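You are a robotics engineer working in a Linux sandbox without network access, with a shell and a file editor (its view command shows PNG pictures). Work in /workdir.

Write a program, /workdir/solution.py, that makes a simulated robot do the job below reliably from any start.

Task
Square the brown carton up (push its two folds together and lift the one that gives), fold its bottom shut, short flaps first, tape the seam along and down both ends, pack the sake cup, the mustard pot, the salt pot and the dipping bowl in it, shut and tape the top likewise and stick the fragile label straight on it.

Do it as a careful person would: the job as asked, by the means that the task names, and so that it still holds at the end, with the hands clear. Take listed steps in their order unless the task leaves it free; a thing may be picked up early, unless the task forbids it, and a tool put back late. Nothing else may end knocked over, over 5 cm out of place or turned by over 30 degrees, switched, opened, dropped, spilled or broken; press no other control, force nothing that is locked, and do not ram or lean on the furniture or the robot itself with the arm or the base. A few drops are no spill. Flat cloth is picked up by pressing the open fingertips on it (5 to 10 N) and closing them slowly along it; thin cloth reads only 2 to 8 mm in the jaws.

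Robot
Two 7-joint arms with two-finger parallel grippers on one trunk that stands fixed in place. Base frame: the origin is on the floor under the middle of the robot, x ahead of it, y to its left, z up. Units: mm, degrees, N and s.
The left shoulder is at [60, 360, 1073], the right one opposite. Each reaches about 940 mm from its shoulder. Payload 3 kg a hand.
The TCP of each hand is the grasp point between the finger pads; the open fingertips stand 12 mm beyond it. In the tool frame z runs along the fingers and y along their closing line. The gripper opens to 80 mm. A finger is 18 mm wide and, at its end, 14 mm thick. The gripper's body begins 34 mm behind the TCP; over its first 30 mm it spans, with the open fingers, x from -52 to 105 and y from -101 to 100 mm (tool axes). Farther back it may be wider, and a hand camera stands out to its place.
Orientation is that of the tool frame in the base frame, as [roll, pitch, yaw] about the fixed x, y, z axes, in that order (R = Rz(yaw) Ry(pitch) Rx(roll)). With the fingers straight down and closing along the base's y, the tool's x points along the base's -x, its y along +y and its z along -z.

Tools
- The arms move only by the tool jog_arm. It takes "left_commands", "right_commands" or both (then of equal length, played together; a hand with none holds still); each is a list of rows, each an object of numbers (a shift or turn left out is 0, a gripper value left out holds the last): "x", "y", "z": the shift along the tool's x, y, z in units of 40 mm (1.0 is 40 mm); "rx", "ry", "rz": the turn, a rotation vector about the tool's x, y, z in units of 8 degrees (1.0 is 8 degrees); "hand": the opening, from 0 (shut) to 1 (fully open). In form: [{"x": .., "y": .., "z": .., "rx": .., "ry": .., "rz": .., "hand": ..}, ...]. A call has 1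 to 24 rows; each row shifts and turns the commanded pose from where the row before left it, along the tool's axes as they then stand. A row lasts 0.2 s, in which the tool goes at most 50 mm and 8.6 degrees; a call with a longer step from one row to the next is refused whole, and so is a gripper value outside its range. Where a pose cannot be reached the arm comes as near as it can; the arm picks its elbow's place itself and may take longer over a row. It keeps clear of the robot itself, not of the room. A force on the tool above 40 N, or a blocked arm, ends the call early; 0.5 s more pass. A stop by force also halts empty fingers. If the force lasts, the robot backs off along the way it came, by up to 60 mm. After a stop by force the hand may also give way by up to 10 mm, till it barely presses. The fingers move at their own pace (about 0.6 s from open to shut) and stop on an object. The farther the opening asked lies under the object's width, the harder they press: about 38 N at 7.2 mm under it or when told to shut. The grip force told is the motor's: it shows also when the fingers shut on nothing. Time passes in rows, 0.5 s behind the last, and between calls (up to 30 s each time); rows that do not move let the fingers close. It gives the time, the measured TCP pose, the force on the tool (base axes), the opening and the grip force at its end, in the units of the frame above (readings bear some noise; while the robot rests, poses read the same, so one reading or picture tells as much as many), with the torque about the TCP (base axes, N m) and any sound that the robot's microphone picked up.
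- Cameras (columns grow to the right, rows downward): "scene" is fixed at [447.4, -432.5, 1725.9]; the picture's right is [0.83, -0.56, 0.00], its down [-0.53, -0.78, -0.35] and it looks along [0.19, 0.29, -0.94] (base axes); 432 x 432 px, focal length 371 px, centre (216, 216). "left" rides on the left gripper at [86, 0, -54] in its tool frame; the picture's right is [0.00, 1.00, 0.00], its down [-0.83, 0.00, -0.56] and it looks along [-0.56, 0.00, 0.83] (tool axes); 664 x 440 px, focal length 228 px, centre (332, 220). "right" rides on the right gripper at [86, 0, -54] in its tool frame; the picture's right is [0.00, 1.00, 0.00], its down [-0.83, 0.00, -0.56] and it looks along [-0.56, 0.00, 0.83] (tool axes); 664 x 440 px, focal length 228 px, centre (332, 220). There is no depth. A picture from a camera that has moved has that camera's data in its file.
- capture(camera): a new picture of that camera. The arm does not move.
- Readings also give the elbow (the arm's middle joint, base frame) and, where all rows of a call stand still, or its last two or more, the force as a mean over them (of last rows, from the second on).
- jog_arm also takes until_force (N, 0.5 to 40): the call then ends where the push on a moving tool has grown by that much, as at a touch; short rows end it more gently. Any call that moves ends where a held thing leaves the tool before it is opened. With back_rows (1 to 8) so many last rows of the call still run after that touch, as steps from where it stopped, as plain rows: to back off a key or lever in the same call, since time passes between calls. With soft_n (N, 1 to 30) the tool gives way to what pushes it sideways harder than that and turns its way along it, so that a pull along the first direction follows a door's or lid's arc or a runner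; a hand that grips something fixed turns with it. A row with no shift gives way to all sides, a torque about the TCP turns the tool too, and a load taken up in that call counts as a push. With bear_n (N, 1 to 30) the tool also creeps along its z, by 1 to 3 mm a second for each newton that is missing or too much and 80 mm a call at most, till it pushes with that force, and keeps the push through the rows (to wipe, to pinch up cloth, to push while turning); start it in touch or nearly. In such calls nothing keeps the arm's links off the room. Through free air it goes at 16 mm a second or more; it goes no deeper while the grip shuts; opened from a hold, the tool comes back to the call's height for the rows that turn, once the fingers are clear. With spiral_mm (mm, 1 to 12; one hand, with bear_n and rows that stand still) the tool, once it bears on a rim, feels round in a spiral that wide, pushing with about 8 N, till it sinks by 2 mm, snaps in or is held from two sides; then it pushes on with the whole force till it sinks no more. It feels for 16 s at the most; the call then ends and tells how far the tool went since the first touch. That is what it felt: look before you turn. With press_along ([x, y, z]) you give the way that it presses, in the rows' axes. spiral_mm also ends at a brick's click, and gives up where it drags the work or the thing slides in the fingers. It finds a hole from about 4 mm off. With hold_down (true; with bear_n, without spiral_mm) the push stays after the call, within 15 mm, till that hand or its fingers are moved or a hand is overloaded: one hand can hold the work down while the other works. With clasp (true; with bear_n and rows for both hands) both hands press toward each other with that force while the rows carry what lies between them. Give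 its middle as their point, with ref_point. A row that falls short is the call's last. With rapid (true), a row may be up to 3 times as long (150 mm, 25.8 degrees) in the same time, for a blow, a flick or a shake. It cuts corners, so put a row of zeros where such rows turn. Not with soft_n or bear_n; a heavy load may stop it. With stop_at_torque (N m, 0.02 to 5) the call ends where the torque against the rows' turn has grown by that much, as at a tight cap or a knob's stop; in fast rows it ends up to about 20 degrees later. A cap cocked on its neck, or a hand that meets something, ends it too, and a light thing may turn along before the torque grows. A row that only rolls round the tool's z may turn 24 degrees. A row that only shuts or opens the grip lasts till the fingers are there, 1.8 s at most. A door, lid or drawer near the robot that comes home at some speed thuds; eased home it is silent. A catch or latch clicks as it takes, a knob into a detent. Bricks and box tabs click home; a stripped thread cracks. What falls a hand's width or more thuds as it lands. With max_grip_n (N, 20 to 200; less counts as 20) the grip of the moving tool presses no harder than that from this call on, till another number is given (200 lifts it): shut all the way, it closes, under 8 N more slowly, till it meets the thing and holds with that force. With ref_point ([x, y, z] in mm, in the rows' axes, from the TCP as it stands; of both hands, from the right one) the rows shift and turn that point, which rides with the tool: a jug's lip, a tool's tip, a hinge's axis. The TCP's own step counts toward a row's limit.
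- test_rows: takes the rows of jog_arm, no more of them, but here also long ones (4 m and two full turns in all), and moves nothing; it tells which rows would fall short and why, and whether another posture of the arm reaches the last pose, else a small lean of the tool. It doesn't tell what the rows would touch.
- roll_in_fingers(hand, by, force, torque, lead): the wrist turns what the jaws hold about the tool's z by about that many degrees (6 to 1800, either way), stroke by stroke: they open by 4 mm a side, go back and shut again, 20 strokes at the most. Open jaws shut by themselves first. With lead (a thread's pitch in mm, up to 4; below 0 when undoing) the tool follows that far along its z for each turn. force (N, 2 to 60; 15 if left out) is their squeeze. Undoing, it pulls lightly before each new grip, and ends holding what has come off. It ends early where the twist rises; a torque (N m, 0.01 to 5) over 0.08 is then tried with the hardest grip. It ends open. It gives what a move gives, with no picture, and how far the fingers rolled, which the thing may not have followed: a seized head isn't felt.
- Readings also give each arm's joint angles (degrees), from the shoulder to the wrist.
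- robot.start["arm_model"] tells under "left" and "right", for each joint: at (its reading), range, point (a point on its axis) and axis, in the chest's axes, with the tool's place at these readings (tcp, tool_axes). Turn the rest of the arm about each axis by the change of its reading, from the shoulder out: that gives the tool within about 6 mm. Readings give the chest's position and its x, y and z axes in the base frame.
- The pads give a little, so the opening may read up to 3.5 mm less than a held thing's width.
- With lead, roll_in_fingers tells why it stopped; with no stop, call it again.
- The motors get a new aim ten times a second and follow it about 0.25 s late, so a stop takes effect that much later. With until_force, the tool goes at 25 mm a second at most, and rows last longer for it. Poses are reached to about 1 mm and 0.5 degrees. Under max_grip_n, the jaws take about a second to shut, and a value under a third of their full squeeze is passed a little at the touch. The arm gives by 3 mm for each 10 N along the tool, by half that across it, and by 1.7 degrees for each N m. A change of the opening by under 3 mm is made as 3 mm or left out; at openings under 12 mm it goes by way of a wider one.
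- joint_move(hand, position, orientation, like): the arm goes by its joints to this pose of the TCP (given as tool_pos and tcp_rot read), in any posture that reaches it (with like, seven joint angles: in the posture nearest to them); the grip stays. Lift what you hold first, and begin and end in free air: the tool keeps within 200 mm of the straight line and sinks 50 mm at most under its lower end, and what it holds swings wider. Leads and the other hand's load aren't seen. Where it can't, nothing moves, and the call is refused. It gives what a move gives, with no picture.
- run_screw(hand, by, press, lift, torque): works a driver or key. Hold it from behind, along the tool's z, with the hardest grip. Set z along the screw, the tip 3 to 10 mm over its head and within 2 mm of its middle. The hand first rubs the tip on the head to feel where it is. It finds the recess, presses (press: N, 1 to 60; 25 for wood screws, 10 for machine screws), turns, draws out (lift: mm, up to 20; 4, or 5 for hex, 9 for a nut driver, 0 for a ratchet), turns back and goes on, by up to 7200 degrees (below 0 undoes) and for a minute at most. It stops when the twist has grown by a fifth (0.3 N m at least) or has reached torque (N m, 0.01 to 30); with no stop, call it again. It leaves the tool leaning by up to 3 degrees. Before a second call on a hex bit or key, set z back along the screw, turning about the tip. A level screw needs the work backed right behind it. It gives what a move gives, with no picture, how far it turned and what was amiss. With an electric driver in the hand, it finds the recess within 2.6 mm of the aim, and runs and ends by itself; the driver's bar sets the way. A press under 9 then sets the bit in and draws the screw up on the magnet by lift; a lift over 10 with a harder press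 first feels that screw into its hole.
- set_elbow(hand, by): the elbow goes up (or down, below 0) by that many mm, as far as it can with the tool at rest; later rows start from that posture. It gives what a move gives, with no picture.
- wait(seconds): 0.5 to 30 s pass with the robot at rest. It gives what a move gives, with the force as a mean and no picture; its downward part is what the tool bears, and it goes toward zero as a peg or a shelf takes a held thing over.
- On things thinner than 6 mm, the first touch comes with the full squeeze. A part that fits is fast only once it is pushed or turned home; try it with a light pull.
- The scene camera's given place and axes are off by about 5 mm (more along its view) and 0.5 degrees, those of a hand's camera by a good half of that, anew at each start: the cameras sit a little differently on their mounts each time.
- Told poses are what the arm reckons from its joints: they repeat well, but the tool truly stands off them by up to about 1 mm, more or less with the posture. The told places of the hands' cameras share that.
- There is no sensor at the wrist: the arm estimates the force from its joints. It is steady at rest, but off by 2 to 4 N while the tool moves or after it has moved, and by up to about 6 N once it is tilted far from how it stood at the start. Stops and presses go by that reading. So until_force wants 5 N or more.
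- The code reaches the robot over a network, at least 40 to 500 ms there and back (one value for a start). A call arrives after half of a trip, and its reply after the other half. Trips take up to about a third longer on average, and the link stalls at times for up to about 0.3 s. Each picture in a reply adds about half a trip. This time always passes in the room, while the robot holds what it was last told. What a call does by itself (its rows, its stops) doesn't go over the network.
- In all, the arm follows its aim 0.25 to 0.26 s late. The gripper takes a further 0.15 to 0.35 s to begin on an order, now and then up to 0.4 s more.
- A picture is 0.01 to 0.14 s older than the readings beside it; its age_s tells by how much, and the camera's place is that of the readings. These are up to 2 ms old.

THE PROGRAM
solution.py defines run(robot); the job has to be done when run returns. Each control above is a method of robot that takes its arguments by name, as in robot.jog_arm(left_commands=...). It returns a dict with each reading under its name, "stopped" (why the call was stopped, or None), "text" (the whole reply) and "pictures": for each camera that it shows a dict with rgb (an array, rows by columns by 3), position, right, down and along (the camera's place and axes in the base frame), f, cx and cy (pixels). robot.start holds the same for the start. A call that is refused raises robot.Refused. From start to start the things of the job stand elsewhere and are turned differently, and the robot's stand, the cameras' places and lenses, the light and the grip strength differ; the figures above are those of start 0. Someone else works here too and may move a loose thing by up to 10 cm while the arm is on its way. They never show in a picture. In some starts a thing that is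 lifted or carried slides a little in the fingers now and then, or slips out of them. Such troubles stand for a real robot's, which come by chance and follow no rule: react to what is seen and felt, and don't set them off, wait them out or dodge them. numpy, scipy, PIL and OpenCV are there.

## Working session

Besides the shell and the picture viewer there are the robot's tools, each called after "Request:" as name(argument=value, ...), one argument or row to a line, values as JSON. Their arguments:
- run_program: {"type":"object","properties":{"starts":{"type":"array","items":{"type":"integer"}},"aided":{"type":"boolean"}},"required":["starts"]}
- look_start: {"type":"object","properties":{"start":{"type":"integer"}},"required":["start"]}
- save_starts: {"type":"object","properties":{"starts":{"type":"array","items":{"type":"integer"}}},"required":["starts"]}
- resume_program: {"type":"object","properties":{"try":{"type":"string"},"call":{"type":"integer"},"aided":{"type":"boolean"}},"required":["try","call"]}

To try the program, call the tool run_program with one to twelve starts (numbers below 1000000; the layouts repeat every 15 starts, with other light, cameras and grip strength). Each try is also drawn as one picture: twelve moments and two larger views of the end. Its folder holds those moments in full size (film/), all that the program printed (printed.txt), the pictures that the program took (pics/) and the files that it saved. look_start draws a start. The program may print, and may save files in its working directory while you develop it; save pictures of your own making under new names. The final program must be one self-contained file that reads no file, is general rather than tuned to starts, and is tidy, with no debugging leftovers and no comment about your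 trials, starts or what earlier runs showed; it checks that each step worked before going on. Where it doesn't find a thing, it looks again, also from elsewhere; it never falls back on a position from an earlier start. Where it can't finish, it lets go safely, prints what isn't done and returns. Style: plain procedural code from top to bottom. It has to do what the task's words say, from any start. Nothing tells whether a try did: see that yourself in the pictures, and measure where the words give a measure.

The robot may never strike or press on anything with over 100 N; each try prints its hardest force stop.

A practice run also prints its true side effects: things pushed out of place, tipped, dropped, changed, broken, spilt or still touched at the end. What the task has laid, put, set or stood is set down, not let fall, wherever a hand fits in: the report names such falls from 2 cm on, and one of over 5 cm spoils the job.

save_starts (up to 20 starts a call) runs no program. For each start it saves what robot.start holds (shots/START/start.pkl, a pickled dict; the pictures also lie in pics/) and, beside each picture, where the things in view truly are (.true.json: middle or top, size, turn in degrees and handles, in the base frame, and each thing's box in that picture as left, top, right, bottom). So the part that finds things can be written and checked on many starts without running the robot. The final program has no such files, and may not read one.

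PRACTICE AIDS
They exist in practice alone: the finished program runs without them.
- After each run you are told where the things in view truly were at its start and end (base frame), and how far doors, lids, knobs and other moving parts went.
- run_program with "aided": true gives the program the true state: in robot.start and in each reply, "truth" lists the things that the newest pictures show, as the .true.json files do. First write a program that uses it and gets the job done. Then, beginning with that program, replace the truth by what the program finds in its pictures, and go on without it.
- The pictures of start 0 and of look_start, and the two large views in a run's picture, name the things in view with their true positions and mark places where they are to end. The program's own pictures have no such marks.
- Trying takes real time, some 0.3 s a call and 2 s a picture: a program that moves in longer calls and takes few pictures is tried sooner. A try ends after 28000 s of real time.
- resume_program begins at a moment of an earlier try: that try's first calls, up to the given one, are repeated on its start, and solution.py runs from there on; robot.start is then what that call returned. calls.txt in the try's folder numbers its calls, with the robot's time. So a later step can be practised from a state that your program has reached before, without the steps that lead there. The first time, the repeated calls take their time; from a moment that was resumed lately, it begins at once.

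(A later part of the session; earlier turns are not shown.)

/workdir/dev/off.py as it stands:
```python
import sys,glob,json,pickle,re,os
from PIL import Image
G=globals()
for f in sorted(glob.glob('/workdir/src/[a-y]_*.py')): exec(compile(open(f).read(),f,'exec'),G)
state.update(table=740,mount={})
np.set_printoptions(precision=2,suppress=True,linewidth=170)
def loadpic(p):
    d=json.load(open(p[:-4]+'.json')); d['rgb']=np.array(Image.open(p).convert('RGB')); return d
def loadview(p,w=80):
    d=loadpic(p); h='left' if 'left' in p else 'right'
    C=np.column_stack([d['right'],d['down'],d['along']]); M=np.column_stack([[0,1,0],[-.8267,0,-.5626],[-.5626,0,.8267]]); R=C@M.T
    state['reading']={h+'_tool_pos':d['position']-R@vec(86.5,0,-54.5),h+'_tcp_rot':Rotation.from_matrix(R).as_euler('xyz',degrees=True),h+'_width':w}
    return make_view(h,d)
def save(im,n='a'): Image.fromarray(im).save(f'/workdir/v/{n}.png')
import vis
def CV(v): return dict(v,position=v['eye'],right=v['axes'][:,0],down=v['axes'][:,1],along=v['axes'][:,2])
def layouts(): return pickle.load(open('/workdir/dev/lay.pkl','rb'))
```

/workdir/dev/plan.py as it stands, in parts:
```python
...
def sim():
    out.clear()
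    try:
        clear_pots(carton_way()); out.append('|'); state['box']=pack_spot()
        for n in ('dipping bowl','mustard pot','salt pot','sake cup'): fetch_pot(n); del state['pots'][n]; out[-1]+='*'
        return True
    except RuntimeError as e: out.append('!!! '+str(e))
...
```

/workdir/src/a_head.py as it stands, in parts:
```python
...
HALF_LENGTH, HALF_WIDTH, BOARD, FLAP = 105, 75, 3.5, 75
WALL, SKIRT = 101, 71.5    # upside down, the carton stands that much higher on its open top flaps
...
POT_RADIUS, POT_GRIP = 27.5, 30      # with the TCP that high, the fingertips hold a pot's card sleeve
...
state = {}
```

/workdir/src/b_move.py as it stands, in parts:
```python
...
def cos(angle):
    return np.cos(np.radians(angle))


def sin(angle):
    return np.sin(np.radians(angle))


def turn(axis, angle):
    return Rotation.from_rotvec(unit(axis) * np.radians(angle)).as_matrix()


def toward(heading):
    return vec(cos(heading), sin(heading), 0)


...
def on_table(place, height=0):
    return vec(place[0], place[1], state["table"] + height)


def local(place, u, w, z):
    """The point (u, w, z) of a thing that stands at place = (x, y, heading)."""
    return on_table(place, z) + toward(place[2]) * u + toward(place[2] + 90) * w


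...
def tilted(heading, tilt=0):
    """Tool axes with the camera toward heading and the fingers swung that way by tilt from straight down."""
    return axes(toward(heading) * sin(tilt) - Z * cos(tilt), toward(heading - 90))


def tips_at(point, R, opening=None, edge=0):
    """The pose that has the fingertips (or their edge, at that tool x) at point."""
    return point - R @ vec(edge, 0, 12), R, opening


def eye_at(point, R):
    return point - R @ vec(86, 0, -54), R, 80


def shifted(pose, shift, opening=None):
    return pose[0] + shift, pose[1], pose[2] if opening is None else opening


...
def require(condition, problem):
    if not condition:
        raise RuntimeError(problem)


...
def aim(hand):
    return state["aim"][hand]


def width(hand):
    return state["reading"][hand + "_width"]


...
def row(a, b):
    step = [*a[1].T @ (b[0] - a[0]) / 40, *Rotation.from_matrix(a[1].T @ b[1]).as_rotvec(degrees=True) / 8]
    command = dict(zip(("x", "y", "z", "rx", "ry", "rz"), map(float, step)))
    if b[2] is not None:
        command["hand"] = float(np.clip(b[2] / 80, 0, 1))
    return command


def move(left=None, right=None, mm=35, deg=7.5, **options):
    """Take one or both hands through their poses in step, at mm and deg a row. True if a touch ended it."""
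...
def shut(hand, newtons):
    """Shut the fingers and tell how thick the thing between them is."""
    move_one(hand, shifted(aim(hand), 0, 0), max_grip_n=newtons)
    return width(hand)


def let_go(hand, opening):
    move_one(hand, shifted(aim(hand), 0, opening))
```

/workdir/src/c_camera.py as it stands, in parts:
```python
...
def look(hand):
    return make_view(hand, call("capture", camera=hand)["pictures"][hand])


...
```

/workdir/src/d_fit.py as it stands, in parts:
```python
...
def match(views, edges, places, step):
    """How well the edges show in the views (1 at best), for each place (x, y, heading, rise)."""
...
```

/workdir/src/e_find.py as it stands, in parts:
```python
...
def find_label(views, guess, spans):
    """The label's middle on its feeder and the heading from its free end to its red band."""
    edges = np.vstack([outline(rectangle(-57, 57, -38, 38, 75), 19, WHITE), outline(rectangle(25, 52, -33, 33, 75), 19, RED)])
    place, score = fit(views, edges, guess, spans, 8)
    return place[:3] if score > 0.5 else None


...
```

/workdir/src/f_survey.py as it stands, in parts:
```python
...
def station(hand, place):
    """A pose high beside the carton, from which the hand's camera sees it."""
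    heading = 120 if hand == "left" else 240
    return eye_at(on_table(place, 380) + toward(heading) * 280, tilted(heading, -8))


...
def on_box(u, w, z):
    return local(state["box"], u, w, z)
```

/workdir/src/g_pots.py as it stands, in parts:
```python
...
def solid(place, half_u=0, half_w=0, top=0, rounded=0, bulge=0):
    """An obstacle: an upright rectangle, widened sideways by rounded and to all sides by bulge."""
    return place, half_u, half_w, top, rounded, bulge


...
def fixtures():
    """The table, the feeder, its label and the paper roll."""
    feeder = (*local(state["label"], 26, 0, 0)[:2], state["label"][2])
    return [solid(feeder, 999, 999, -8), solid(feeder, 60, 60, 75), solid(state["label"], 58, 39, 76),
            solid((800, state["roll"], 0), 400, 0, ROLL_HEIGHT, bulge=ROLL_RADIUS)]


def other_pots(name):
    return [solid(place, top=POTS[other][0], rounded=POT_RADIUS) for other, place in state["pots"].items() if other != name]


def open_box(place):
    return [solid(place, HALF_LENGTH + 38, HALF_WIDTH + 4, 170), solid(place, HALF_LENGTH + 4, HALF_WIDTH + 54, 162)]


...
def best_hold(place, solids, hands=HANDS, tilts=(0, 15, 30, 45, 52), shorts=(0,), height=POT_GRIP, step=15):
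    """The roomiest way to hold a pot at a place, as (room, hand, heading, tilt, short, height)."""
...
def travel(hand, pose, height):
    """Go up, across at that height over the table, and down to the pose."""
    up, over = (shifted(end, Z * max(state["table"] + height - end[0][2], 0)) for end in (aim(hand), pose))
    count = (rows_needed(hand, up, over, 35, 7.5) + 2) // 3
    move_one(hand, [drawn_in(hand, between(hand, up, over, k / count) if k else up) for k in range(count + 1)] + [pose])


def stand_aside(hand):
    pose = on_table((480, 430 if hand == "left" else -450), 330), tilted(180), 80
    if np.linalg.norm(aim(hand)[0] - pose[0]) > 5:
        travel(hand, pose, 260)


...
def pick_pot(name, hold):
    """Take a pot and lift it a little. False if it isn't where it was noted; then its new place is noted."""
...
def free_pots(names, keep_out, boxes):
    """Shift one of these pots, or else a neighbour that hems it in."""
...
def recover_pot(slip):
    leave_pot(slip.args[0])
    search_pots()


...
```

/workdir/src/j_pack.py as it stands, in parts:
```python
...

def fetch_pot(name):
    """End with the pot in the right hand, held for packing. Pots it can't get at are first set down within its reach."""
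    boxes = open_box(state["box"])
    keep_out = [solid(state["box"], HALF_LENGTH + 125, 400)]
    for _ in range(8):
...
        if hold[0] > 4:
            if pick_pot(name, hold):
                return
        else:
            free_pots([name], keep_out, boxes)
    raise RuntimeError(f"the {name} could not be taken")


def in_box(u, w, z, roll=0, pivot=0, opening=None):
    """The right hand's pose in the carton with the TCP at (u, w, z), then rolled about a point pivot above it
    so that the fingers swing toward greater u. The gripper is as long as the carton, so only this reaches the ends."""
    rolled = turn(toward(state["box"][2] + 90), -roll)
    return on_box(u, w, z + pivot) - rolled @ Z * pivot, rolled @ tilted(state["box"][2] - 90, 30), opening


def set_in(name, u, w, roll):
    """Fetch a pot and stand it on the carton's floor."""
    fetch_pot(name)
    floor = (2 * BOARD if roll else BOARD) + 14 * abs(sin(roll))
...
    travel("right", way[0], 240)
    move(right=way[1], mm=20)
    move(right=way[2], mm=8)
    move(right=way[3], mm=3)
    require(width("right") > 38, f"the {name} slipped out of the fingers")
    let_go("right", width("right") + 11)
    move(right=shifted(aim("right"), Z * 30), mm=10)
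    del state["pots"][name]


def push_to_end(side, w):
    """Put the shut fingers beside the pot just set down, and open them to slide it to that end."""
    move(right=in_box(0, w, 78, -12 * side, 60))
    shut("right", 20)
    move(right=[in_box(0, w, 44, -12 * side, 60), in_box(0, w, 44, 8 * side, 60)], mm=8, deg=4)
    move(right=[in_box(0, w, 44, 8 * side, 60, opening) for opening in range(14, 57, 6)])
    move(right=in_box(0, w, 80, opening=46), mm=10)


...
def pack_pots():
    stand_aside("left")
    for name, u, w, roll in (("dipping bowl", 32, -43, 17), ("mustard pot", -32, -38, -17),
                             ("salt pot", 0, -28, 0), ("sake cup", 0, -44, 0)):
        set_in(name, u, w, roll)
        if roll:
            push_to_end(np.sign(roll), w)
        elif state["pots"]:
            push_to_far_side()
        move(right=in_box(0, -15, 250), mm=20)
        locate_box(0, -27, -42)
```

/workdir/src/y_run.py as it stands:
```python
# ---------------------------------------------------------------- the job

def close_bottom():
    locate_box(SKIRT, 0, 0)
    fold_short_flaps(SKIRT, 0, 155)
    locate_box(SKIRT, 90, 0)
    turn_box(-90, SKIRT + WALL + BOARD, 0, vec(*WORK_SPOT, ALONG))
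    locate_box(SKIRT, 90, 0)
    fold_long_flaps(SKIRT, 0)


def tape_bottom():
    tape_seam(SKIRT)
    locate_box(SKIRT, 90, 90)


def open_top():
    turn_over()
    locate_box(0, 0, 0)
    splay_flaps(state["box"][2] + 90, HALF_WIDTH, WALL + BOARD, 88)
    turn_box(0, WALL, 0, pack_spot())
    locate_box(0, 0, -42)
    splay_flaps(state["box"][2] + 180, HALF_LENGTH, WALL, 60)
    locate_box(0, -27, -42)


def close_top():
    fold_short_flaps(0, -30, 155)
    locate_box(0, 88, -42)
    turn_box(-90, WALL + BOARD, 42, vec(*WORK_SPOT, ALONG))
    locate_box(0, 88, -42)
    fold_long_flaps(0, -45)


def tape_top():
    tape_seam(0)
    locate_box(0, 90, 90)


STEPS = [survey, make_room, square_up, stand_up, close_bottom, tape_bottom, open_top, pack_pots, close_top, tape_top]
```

View /workdir/v/a.png

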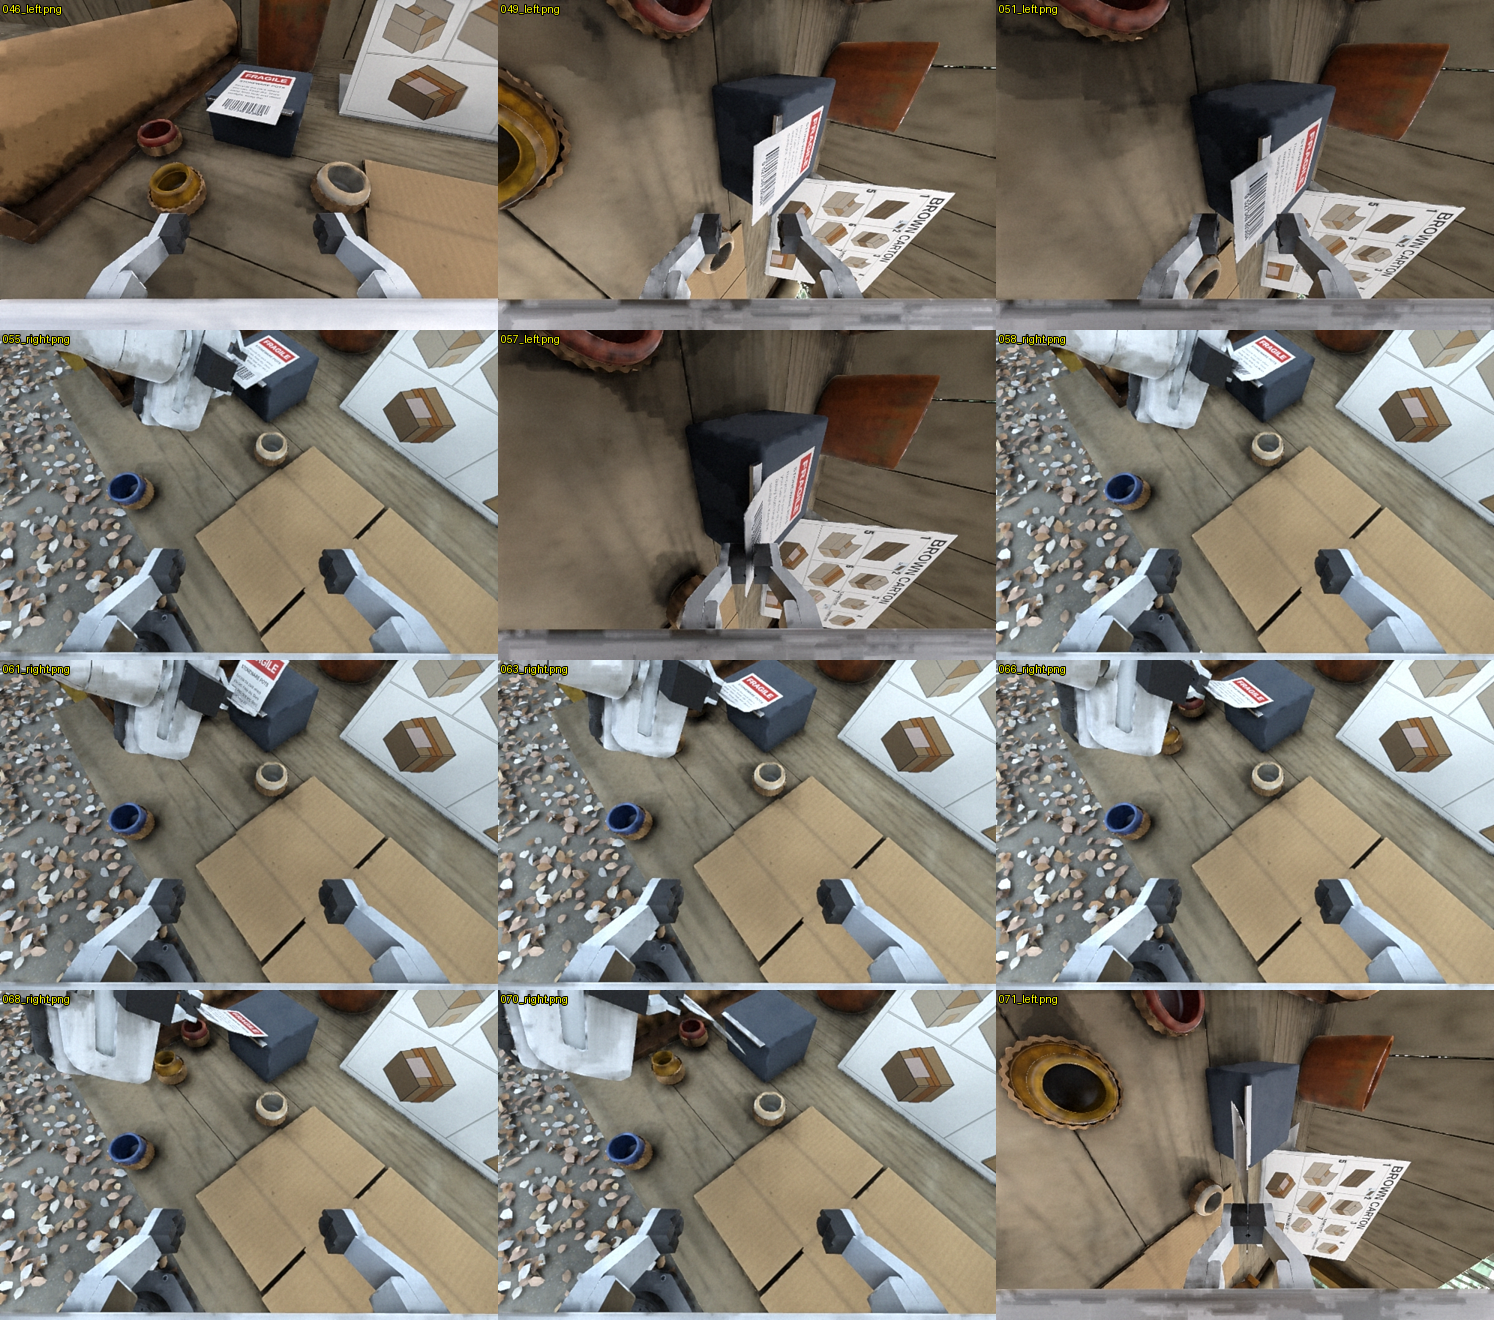

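```bash
cd /workdir; python3 - <<'E'
p='src/j_pack.py'; s=open(p).read()
a=s.index('def fetch_pot'); b=s.index('def in_box')
s=s[:a]+'''def fetch_pot(name):
    """Take the pot with the right hand, held for packing. False if it first had to be found or moved within reach."""
    boxes = open_box(state["box"])
    hold = best_hold(state["pots"][name], fixtures() + other_pots(name) + boxes, ("right",), (30,))
    if hold[0] > 4:
        return pick_pot(name, hold)
    free_pots([name], [solid(state["box"], HALF_LENGTH + 125, 400)], boxes)
    return False


'''+s[b:]
a=s.index('def set_in'); b=s.index('def push_to_end')
s=s[:a]+'''def set_in(name, u, w, roll):
    """Fetch a pot and stand it on the carton's floor."""
    floor = (2 * BOARD if roll else BOARD) + 14 * abs(sin(roll))
    way = [in_box(u, w + height / 8, floor + POT_GRIP + height, roll, -POT_GRIP) for height in (190, 60, 10, 0)]
    for _ in range(10):
        try:
            if fetch_pot(name):
                travel("right", way[0], 240)
                move(right=way[1], mm=20)
                move(right=way[2], mm=8)
                move(right=way[3], mm=3)
                let_go("right", width("right") + 11)
                move(right=shifted(aim("right"), Z * 30), mm=10)
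                del state["pots"][name]
                return
        except Slip as slip:
            recover_pot(slip)
    raise RuntimeError(f"the {name} could not be packed")


'''+s[b:]
s=s.replace('''        move(right=in_box(0, -15, 250), mm=20)
''','''        move(right=in_box(0, -15, 250), mm=20)
        look("right")
''')
open(p,'w').write(s)
open('src/k_label.py','w').write('''# ---------------------------------------------------------------- the label

def label_pinch(point, heading, opening=None):
    """The left hand's pose with its fingertips at point, one over the other, pointing down toward heading."""
    return tips_at(point, turn(toward(heading + 90), -50) @ tilted(heading + 90), opening)


def peel_label():
    stand_aside("right")
    travel("left", eye_at(on_table((720, state["label"][1]), 300), tilted(150, 10)), 240)
    place = find_label([look("left")], state["label"], (110, 110, 30))
    require(place is not None, "the label can't be seen")
    state["label"], heading = place, place[2]
    travel("left", label_pinch(local(place, -72, 0, 84), heading, 36), 240)
    move(left=[label_pinch(local(place, u, 0, 75), heading) for u in (-66, -44)], mm=5)
    shut("left", 20)
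    move(left=label_pinch(local(place, -90, 0, 150), heading), mm=4)
    move(left=label_pinch(local(place, -110, 0, 240), heading), mm=15)


def stick_label():
    peel_label()
    heading, top = state["box"][2], WALL + 2 * BOARD
    arc = [label_pinch(on_box(57 - 100 * cos(a), 36, top + 100 * sin(a)), heading) for a in (55, 45, 35, 25, 17, 11)]
    move(left=shifted(arc[0], Z * 40), mm=20)
    move(right=station("right", state["box"]))
    look("right")
    move(left=arc[0], mm=8)
    look("right")
    move(left=arc[1:], mm=4)
    look("right")
    look("left")


def release_label():
    heading, top = state["box"][2], WALL + 2 * BOARD
    let_go("left", 13)
    look("right")
    move(left=shifted(aim("left"), -toward(heading) * 30 + Z * 14), mm=3)
    look("right")
    move(left=shifted(aim("left"), -toward(heading) * 30 + Z * 60), mm=8)
    look("right")


''')
p='src/y_run.py'; s=open(p).read()
s=s.replace("close_top, tape_top]","close_top, tape_top, stick_label, release_label]")
open(p,'w').write(s)
p='dev/plan.py'; s=open(p).read()
s=s.replace("fetch_pot(n); del","require(any(fetch_pot(n) for _ in range(8)),'loop'); del")
open(p,'w').write(s)
E
cd dev; ./build from=045:pack_pots
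cat > lg <<'E'
#!/usr/bin/env python3
# lg run [from-pattern] [to-pattern]: compact log, only changed truth
import sys,glob,re,os
a=sys.argv[1:]+[None]*2; d=sorted(glob.glob(f'/workdir/runs/{a[0]}' if '_' in a[0] else f'/workdir/runs/{a[0]}*'))[-1]; on=a[1] is None; last={}; n=0
for l in open(d+'/log.txt'):
    l=l.rstrip(); on=on or bool(re.search(a[1],l))
    l=re.sub(r'stopped in row (\d+) \(.*as was asked; the commanded pose now lies on the row.s \w*',r'TOUCH\1',l); l=re.sub(r'; the commanded pose is now the \w+ ?o?n?e?|\(the readings are from after the stop\)|approached as far as the arm can: ','',l)
    o=[];ch=False
    for t in l.split():
        m=re.match(r'(C\[|\w\w=)',t)
        if m:
            if last.get(m[1])==t: continue
            last[m[1]]=t; ch=True
        elif re.match(r'[a-z]{3,4}\[',t): ch=True
        o.append(t)
    l=' '.join(o)
    if not on: continue
    if not ch and (' cap ' in l or re.search(r'stand_aside|locate_box:|search_pots:',l)) and 'stop' not in l and 'reach' not in l: continue
    if os.environ.get('C') and not ch and re.match(r'\d',l) and not re.search('stop|reach|heard|TOUCH',l): continue
    print(l[:int(os.environ.get('W',150))]); n+=1
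    if n>=int(os.environ.get('N',70)) or (a[2] and re.search(a[2],l)): break
E
```

```text
resume 045_start13 call 145
built 1239
```

Request:
resume_program(
  try="045_start13",
  call=145,
  aided=true,
)

```text
start 13: the program ran to its end; ended at 1035 s after 186 calls; force stops 0; side effects: pk carton front top is still touched; picture: runs/049_start13/film.png
truly, at the start (base frame, mm): brown carton middle [731.0, -73.0, 742.0], turned -93.0 degrees; sake cup middle [625.0, 235.0, 760.0], turned 134.0 degrees; brown carton inside top [686.0, -71.0, 818.0], turned -93.0 degrees; mustard pot middle [718.0, 243.0, 761.0], turned -49.0 degrees; salt pot middle [894.0, 91.0, 759.0], turned -24.0 degrees; dipping bowl middle [649.0, 121.0, 757.0], turned 172.0 degrees; fragile label middle [862.0, 282.0, 815.0], turned -81.0 degrees; brown carton back bottom flap middle [634.0, -218.0, 751.0], turned to 0.0 degrees (shut 90.0, open 0.0); brown carton front bottom flap middle [642.0, -68.0, 742.0], turned to 0.0 degrees (shut 90.0, open 0.0); brown carton left bottom flap middle [648.0, -39.0, 748.0], turned to 0.0 degrees (shut 90.0, open 0.0); brown carton back wall middle [723.0, -223.0, 751.0], turned to 178.0 degrees (shut 90.0, open 0.0); brown carton left wall middle [733.0, -43.0, 748.0], turned to 2.0 degrees (shut 90.0, open 0.0); brown carton back top flap middle [811.0, -228.0, 751.0], turned to 0.0 degrees (shut 90.0, open 0.0); label feeder middle [887.0, 286.0, 777.0], turned -81.0 degrees; brown carton left top flap middle [817.0, -48.0, 748.0], turned to 0.0 degrees (shut 90.0, open 0.0); brown carton front top flap middle [820.0, -78.0, 742.0], turned to 0.0 degrees (shut 90.0, open 0.0)
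truly, at the end (base frame, mm): brown carton middle [600.0, -263.0, 794.0], turned 102.0 degrees; sake cup middle [630.0, -256.0, 765.0], turned -34.0 degrees; mustard pot middle [628.0, -177.0, 770.0], turned -42.0 degrees; salt pot middle [688.0, -245.0, 763.0], turned -128.0 degrees; dipping bowl middle [644.0, -330.0, 766.0], turned 20.0 degrees; fragile label middle [862.0, 282.0, 815.0], turned -81.0 degrees; brown carton front top flap middle [577.0, -268.0, 874.0], turned to -41.3 degrees (shut 90.0, open 0.0); brown carton left top flap middle [688.0, -312.0, 844.0], turned to 83.5 degrees (shut 90.0, open 0.0); brown carton right top flap middle [663.0, -176.0, 846.0], turned to 80.8 degrees (shut 90.0, open 0.0); brown carton front bottom flap middle [637.0, -255.0, 743.0], turned to 90.0 degrees (shut 90.0, open 0.0); brown carton left wall middle [697.0, -349.0, 793.0], turned to 87.5 degrees (shut 90.0, open 0.0); brown carton right wall middle [653.0, -139.0, 793.0], turned to 87.5 degrees (shut 90.0, open 0.0); brown carton left bottom flap middle [687.0, -312.0, 746.0], turned to 89.7 degrees (shut 90.0, open 0.0); brown carton right bottom flap middle [662.0, -177.0, 746.0], turned to 89.7 degrees (shut 90.0, open 0.0); brown carton back bottom flap middle [712.0, -233.0, 742.0], turned to 90.0 degrees (shut 90.0, open 0.0); brown carton back wall middle [749.0, -225.0, 792.0], turned to 92.5 degrees (shut 90.0, open 0.0)
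truly, parts that move: brown carton back bottom flap turns from 90 (shut) to 0 (open) degrees: 0 at the start, 0 to 90.2 on the way, 90 at the end; brown carton front bottom flap turns from 90 (shut) to 0 (open) degrees: 0 at the start, 0 to 90.2 on the way, 90 at the end; brown carton left bottom flap turns from 90 (shut) to 0 (open) degrees: 0 at the start, 0 to 89.9 on the way, 89.7 at the end; brown carton back wall turns from 90 (shut) to 0 (open) degrees: 178 at the start, 92.5 to 178 on the way, 92.5 at the end; brown carton left wall turns from 90 (shut) to 0 (open) degrees: 2 at the start, 2 to 87.5 on the way, 87.5 at the end; brown carton back top flap turns from 90 (shut) to 0 (open) degrees: 0 at the start, -39.4 to 0 on the way, -39.2 at the end; brown carton left top flap turns from 90 (shut) to 0 (open) degrees: 0 at the start, -27.6 to 138 on the way, 83.5 at the end; brown carton front top flap turns from 90 (shut) to 0 (open) degrees: 0 at the start, -53.7 to 0 on the way, -41.3 at the end
FAILED in close_top 328 RuntimeError('a pose is out of reach')
```

```bash
cd /workdir; C=1 N=110 dev/lg 049 find_box
```

```text
find_box [] -> (([ 675.4, -264.5, -95.8]), (0.6073761688672293)) true [ 676. -262.5 -96. ]
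find_pot ['mustard pot'] -> [719. 242. 0.]
173 pick_pot:13 L[0,0,1]w53 must[718,244,761]
174 pick_pot:14 L[-1,-1,-1]w53 must[718,244,821]
pick_pot ['mustard pot'] -> True
175 shift_pot:10 L[-1,-1,1]w53 must[636,37,820]
176 shift_pot:11 L[-2,-1,0]w53 must[636,37,778]
177 shift_pot:12 L[-2,0,5]w53 must[637,38,761]
find_pot ['mustard pot'] -> [635.8 37.2 0. ]
184 pick_pot:13 R[-1,-2,2]w54 must[636,35,761]
185 pick_pot:14 R[0,-1,0]w54 must[646,32,821]
pick_pot ['mustard pot'] -> True
186 set_in:7 R[1,-1,1]w54 must[665,-239,960]t17 gun[823,-478,769]/1
187 set_in:8 R[-1,-2,0]w54 must[649,-237,831]t17
188 set_in:9 R[0,0,0]w54 must[642,-237,780]t17
189 set_in:10 R[0,-2,4]w54 ft=-46 must[642,-237,773]t18
190 set_in:11 R[0,-1,0]w65 ft=-45 must[642,-234,768]t11
191 set_in:12 R[-2,-1,-1]w65 ft=-43
194 push_to_end:4 R[0,-3,1]w0 C[601,-257,792]/83/90 bowl[622,-333,765] must[648,-212,769]
195 push_to_end:5 R[0,-2,1]w56 must[654,-185,769]
find_box [] -> (([ 677.2, -265.6, -96.7]), (0.5946178174992633)) true [ 677.5 -263. -97. ]
203 pick_pot:5 L[-1,-4,1]w80 leaf[1106,-112,873]/-75 croc[1170,250,814]/-90
find_pot ['salt pot'] -> [894. 89.8 0. ]
206 pick_pot:13 L[-2,-5,-1]w54 salt[894,93,759]
207 pick_pot:14 L[-2,-4,-1]w54 salt[876,93,819]
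pick_pot ['salt pot'] -> True
208 shift_pot:10 L[-1,-3,-2]w54 salt[763,56,980]t71
209 shift_pot:10 L[0,0,-1]w54 salt[648,50,819]
210 shift_pot:11 L[-1,0,-3]w54 salt[639,41,777]
211 shift_pot:12 L[-2,1,2]w54 salt[635,37,759]
find_pot ['salt pot'] -> [634.2 36.8 0. ]
218 pick_pot:13 R[-1,-1,1]w54 salt[634,35,759]
219 pick_pot:14 R[1,-1,0]w54 salt[644,32,819]
pick_pot ['salt pot'] -> True
220 set_in:7 R[-1,-2,0]w54 salt[675,-268,951]
221 set_in:8 R[0,-1,0]w54 salt[658,-264,822]
222 set_in:9 R[0,-1,0]w54 salt[652,-264,772]
223 set_in:10 R[-1,-3,3]w54 salt[651,-264,763]
224 set_in:11 R[0,-2,1]w65 bowl[621,-334,765]
227 push_to_far_side:3 R[0,-2,0]w26 salt[690,-268,763]
find_box [] -> (([ 677.6, -265.4, -97. ]), (0.5961695968215034)) true [ 677.5 -263. -97. ]
find_pot ['sake cup'] -> None
find_pot ['sake cup'] -> [624.5 234. 0. ]
pick_pot ['sake cup'] -> False
find_pot ['sake cup'] -> None
find_pot ['sake cup'] -> [624.8 234. 0. ]
pick_pot ['sake cup'] -> False
find_pot ['sake cup'] -> None
find_pot ['sake cup'] -> [624.5 233.5 0. ]
pick_pot ['sake cup'] -> False
find_pot ['sake cup'] -> None
find_pot ['sake cup'] -> [624.5 233.8 0. ]
pick_pot ['sake cup'] -> False
find_pot ['sake cup'] -> [623.2 234.5 0. ]
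302 pick_pot:13 R[0,-2,-1]w49 cup[625,233,760]
303 pick_pot:14 R[-1,-1,-2]w49 cup[615,233,820]
pick_pot ['sake cup'] -> True
304 set_in:7 R[1,0,-2]w49 cup[643,-114,970]t26
305 set_in:7 R[1,-2,0]w49 cup[655,-264,953]t1
306 set_in:8 R[0,0,1]w49 cup[639,-262,824]t1
307 set_in:9 R[-1,-1,0]w49 cup[633,-261,773]t1
308 set_in:10 R[1,-1,4]w49 ft=-50 cup[631,-261,765]t1
309 set_in:11 R[1,-2,4]w60 ft=-51 cup[631,-261,764]
310 set_in:12 R[-1,-2,1]w60 ft=-43
find_box [] -> (([ 676.5, -265.4, -96.7]), (0.5943362197069076)) true [ 677.5 -263. -97. ]
== close_top 315
317 fold_short_flaps:13 L[1,-1,4]w80 R[-2,0,4]w80 C[601,-258,792]/84/90 lt=56 rt=50 bowl[622,-334,765] must[653,-185,769]
318 fold_short_flaps:13 L[-4,-8,2]w80 R[1,9,10]w80 lt=138 rt=134 bowl[622,-335,765]
319 fold_short_flaps:14 L[-3,-8,2]w80 R[0,9,10]w80 C[601,-259,792]/84/90 bowl[622,-335,765]t1 cup[631,-262,764] salt[690,-269,763]
320 fold_short_flaps:15 L[0,-2,0]w80 R[-2,-1,0]w80 lt=84 rt=81 bowl[621,-336,765] must[654,-186,769]
find_box [] -> (([ 676. , -267. , -96.4]), (0.5964701847218056)) true [ 677.5 -264.5 -96. ]
327 turn_box:13 R[0,-1,-2]w3 ft=-42 bowl[622,-336,765]
328 turn_box:14 R[-3,-1,-3]w3 right hand out of reach, row 7 (row 7: joint 3, 6 at its end (1 is at the shoulder); short by 4. C[600,-263,794]/102/91 
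run:1233 close_top:1161 turn_box:858 move:182 require:114
329 run:13 cap left bowl[644,-330,766]t1
```

```bash
cd /workdir; wc -l src/*; cat src/a_head.py src/b_move.py
```

```text
   34 src/a_head.py
  167 src/b_move.py
   78 src/c_camera.py
   71 src/d_fit.py
   96 src/e_find.py
   51 src/f_survey.py
  222 src/g_pots.py
  219 src/h_box.py
   81 src/i_tape.py
   68 src/j_pack.py
   44 src/k_label.py
   40 src/y_run.py
 1171 total
"""Square up a flat carton, tape its bottom, pack four pots, tape its top and label it.

Units are mm, degrees and N, in the robot's base frame. A pose is (TCP position, tool axes as columns,
opening or None). The carton's own axes are u (along the seam), w (across it) and z (up from the table).
"""
import itertools

import cv2
import numpy as np
from scipy.optimize import least_squares
from scipy.spatial.transform import Rotation

X, Y, Z = np.eye(3)
HANDS = ("left", "right")
LOWEST_HEADING = {"left": -60, "right": 55}   # each wrist turns through one circle from here

HALF_LENGTH, HALF_WIDTH, BOARD, FLAP = 105, 75, 3.5, 75
WALL, SKIRT = 101, 71.5    # upside down, the carton stands that much higher on its open top flaps
WORK_SPOT = (672, -180)    # both hands reach all round the carton here
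ACROSS, ALONG = -90, -20   # the seam's heading for short flaps and packing, and for long flaps and tape

POTS = {   # height, radius of the mouth, how red and how yellow the rim is
    "dipping bowl": (35, 18, (0.35, 0.13)),
    "salt pot": (39, 17, (0.12, 0.20)),
    "sake cup": (41, 18.5, (-0.07, -0.17)),
    "mustard pot": (43, 13.5, (0.23, 0.55)),
}
POT_RADIUS, POT_GRIP = 27.5, 30      # with the TCP that high, the fingertips hold a pot's card sleeve
ROLL_RADIUS, ROLL_HEIGHT = 59, 75   # the paper roll that lies left of the pots
ANY, CARD, DARK, WHITE, RED = (0, 0, 0), (3, 8, 4), (-3, 0, 0), (2, 0, 0), (0, 4, -2)   # contrasts, see outline

state = {}


# ---------------------------------------------------------------- geometry

def vec(*values):
    return np.array(values, float)


def unit(v):
    return v / np.linalg.norm(v)


def cos(angle):
    return np.cos(np.radians(angle))


def sin(angle):
    return np.sin(np.radians(angle))


def turn(axis, angle):
    return Rotation.from_rotvec(unit(axis) * np.radians(angle)).as_matrix()


def toward(heading):
    return vec(cos(heading), sin(heading), 0)


def heading_of(v):
    return np.degrees(np.arctan2(v[1], v[0]))


def on_table(place, height=0):
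    return vec(place[0], place[1], state["table"] + height)


def local(place, u, w, z):
    """The point (u, w, z) of a thing that stands at place = (x, y, heading)."""
    return on_table(place, z) + toward(place[2]) * u + toward(place[2] + 90) * w


def axes(z, y):
    """Tool axes with the fingers along z and closing along y."""
    x = unit(np.cross(y, z))
    return np.column_stack([x, np.cross(unit(z), x), unit(z)])


def tilted(heading, tilt=0):
    """Tool axes with the camera toward heading and the fingers swung that way by tilt from straight down."""
    return axes(toward(heading) * sin(tilt) - Z * cos(tilt), toward(heading - 90))


def tips_at(point, R, opening=None, edge=0):
    """The pose that has the fingertips (or their edge, at that tool x) at point."""
    return point - R @ vec(edge, 0, 12), R, opening


def eye_at(point, R):
    return point - R @ vec(86, 0, -54), R, 80


def shifted(pose, shift, opening=None):
    return pose[0] + shift, pose[1], pose[2] if opening is None else opening


# ---------------------------------------------------------------- motion

class Slip(RuntimeError):
    """What the named hand held has left its fingers."""


def call(name, **arguments):
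    reply = getattr(state["robot"], name)(**arguments)
    if "left_tool_pos" in reply:
        state["reading"] = reply
    state["heard"] += " ".join(line for line in reply["text"].splitlines() if "heard" in line)
    return reply


def require(condition, problem):
    if not condition:
        raise RuntimeError(problem)


def measured(hand):
    reading = state["reading"]
    R = Rotation.from_euler("xyz", reading[hand + "_tcp_rot"], degrees=True).as_matrix()
    return vec(*reading[hand + "_tool_pos"]), R, None


def aim(hand):
    return state["aim"][hand]


def width(hand):
    return state["reading"][hand + "_width"]


def force(hand):
    return vec(*state["reading"][hand + "_force"])


def swing_and_heading(hand, R):
    """Split tool axes into a swing from straight down (a rotation vector) and the camera's heading."""
    across = np.cross(-Z, R[:, 2])
    swing = across * np.arccos(np.clip(-R[2, 2], -1, 1)) / max(np.linalg.norm(across), 1e-9)
    heading = heading_of(Rotation.from_rotvec(-swing).apply(R[:, 0]))
    return swing, (heading - LOWEST_HEADING[hand]) % 360 + LOWEST_HEADING[hand]


def between(hand, a, b, part):
    """The pose that part of the way from a to b, turning the way round that the wrist allows."""
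    (swing_a, heading_a), (swing_b, heading_b) = swing_and_heading(hand, a[1]), swing_and_heading(hand, b[1])
    swing = Rotation.from_rotvec(swing_a + (swing_b - swing_a) * part).as_matrix()
    return a[0] + (b[0] - a[0]) * part, swing @ tilted(heading_a + (heading_b - heading_a) * part), b[2]


def rows_needed(hand, a, b, mm, deg):
    way = [between(hand, a, b, part)[1] for part in np.linspace(0, 1, 7)]
    angle = 6 * max(np.degrees(Rotation.from_matrix(p.T @ q).magnitude()) for p, q in zip(way, way[1:]))
    return max(1, int(np.ceil(max(np.linalg.norm(b[0] - a[0]) / mm, angle / deg))))


def row(a, b):
    step = [*a[1].T @ (b[0] - a[0]) / 40, *Rotation.from_matrix(a[1].T @ b[1]).as_rotvec(degrees=True) / 8]
    command = dict(zip(("x", "y", "z", "rx", "ry", "rz"), map(float, step)))
    if b[2] is not None:
        command["hand"] = float(np.clip(b[2] / 80, 0, 1))
    return command


def move(left=None, right=None, mm=35, deg=7.5, **options):
    """Take one or both hands through their poses in step, at mm and deg a row. True if a touch ended it."""
    goals = {hand: way if isinstance(way, list) else [way]
             for hand, way in zip(HANDS, (left, right)) if way is not None}
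    path = {hand: [aim(hand)] for hand in goals}
    for index in range(max(map(len, goals.values()))):
        legs = {hand: (path[hand][-1], way[min(index, len(way) - 1)]) for hand, way in goals.items()}
        count = max(rows_needed(hand, *leg, mm, deg) for hand, leg in legs.items())
        for hand, leg in legs.items():
            path[hand] += [between(hand, *leg, (k + 1) / count) for k in range(count)]
    for first in range(0, max(map(len, path.values())) - 1, 24):
        piece = {hand: way[first:first + 25] for hand, way in path.items()}
        commands = {hand + "_commands": [row(a, b) for a, b in zip(way, way[1:])] for hand, way in piece.items()}
        reply = call("jog_arm", **commands, **options)
        if reply["stopped"] or "out of reach" in reply["text"]:
            state["aim"].update({hand: measured(hand) for hand in piece})
            if "left the tool" in str(reply["stopped"]):
                raise Slip(next(hand for hand in piece if hand + " hand" in reply["stopped"]))
            require("as was asked" in str(reply["stopped"]), reply["stopped"] or "a pose is out of reach")
            return True
        state["aim"].update({hand: (*way[-1][:2], None) for hand, way in piece.items()})
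    return False


def move_one(hand, way, **options):
    return move(**{hand: way}, **options)


def shut(hand, newtons):
    """Shut the fingers and tell how thick the thing between them is."""
    move_one(hand, shifted(aim(hand), 0, 0), max_grip_n=newtons)
    return width(hand)


def let_go(hand, opening):
    move_one(hand, shifted(aim(hand), 0, opening))
```

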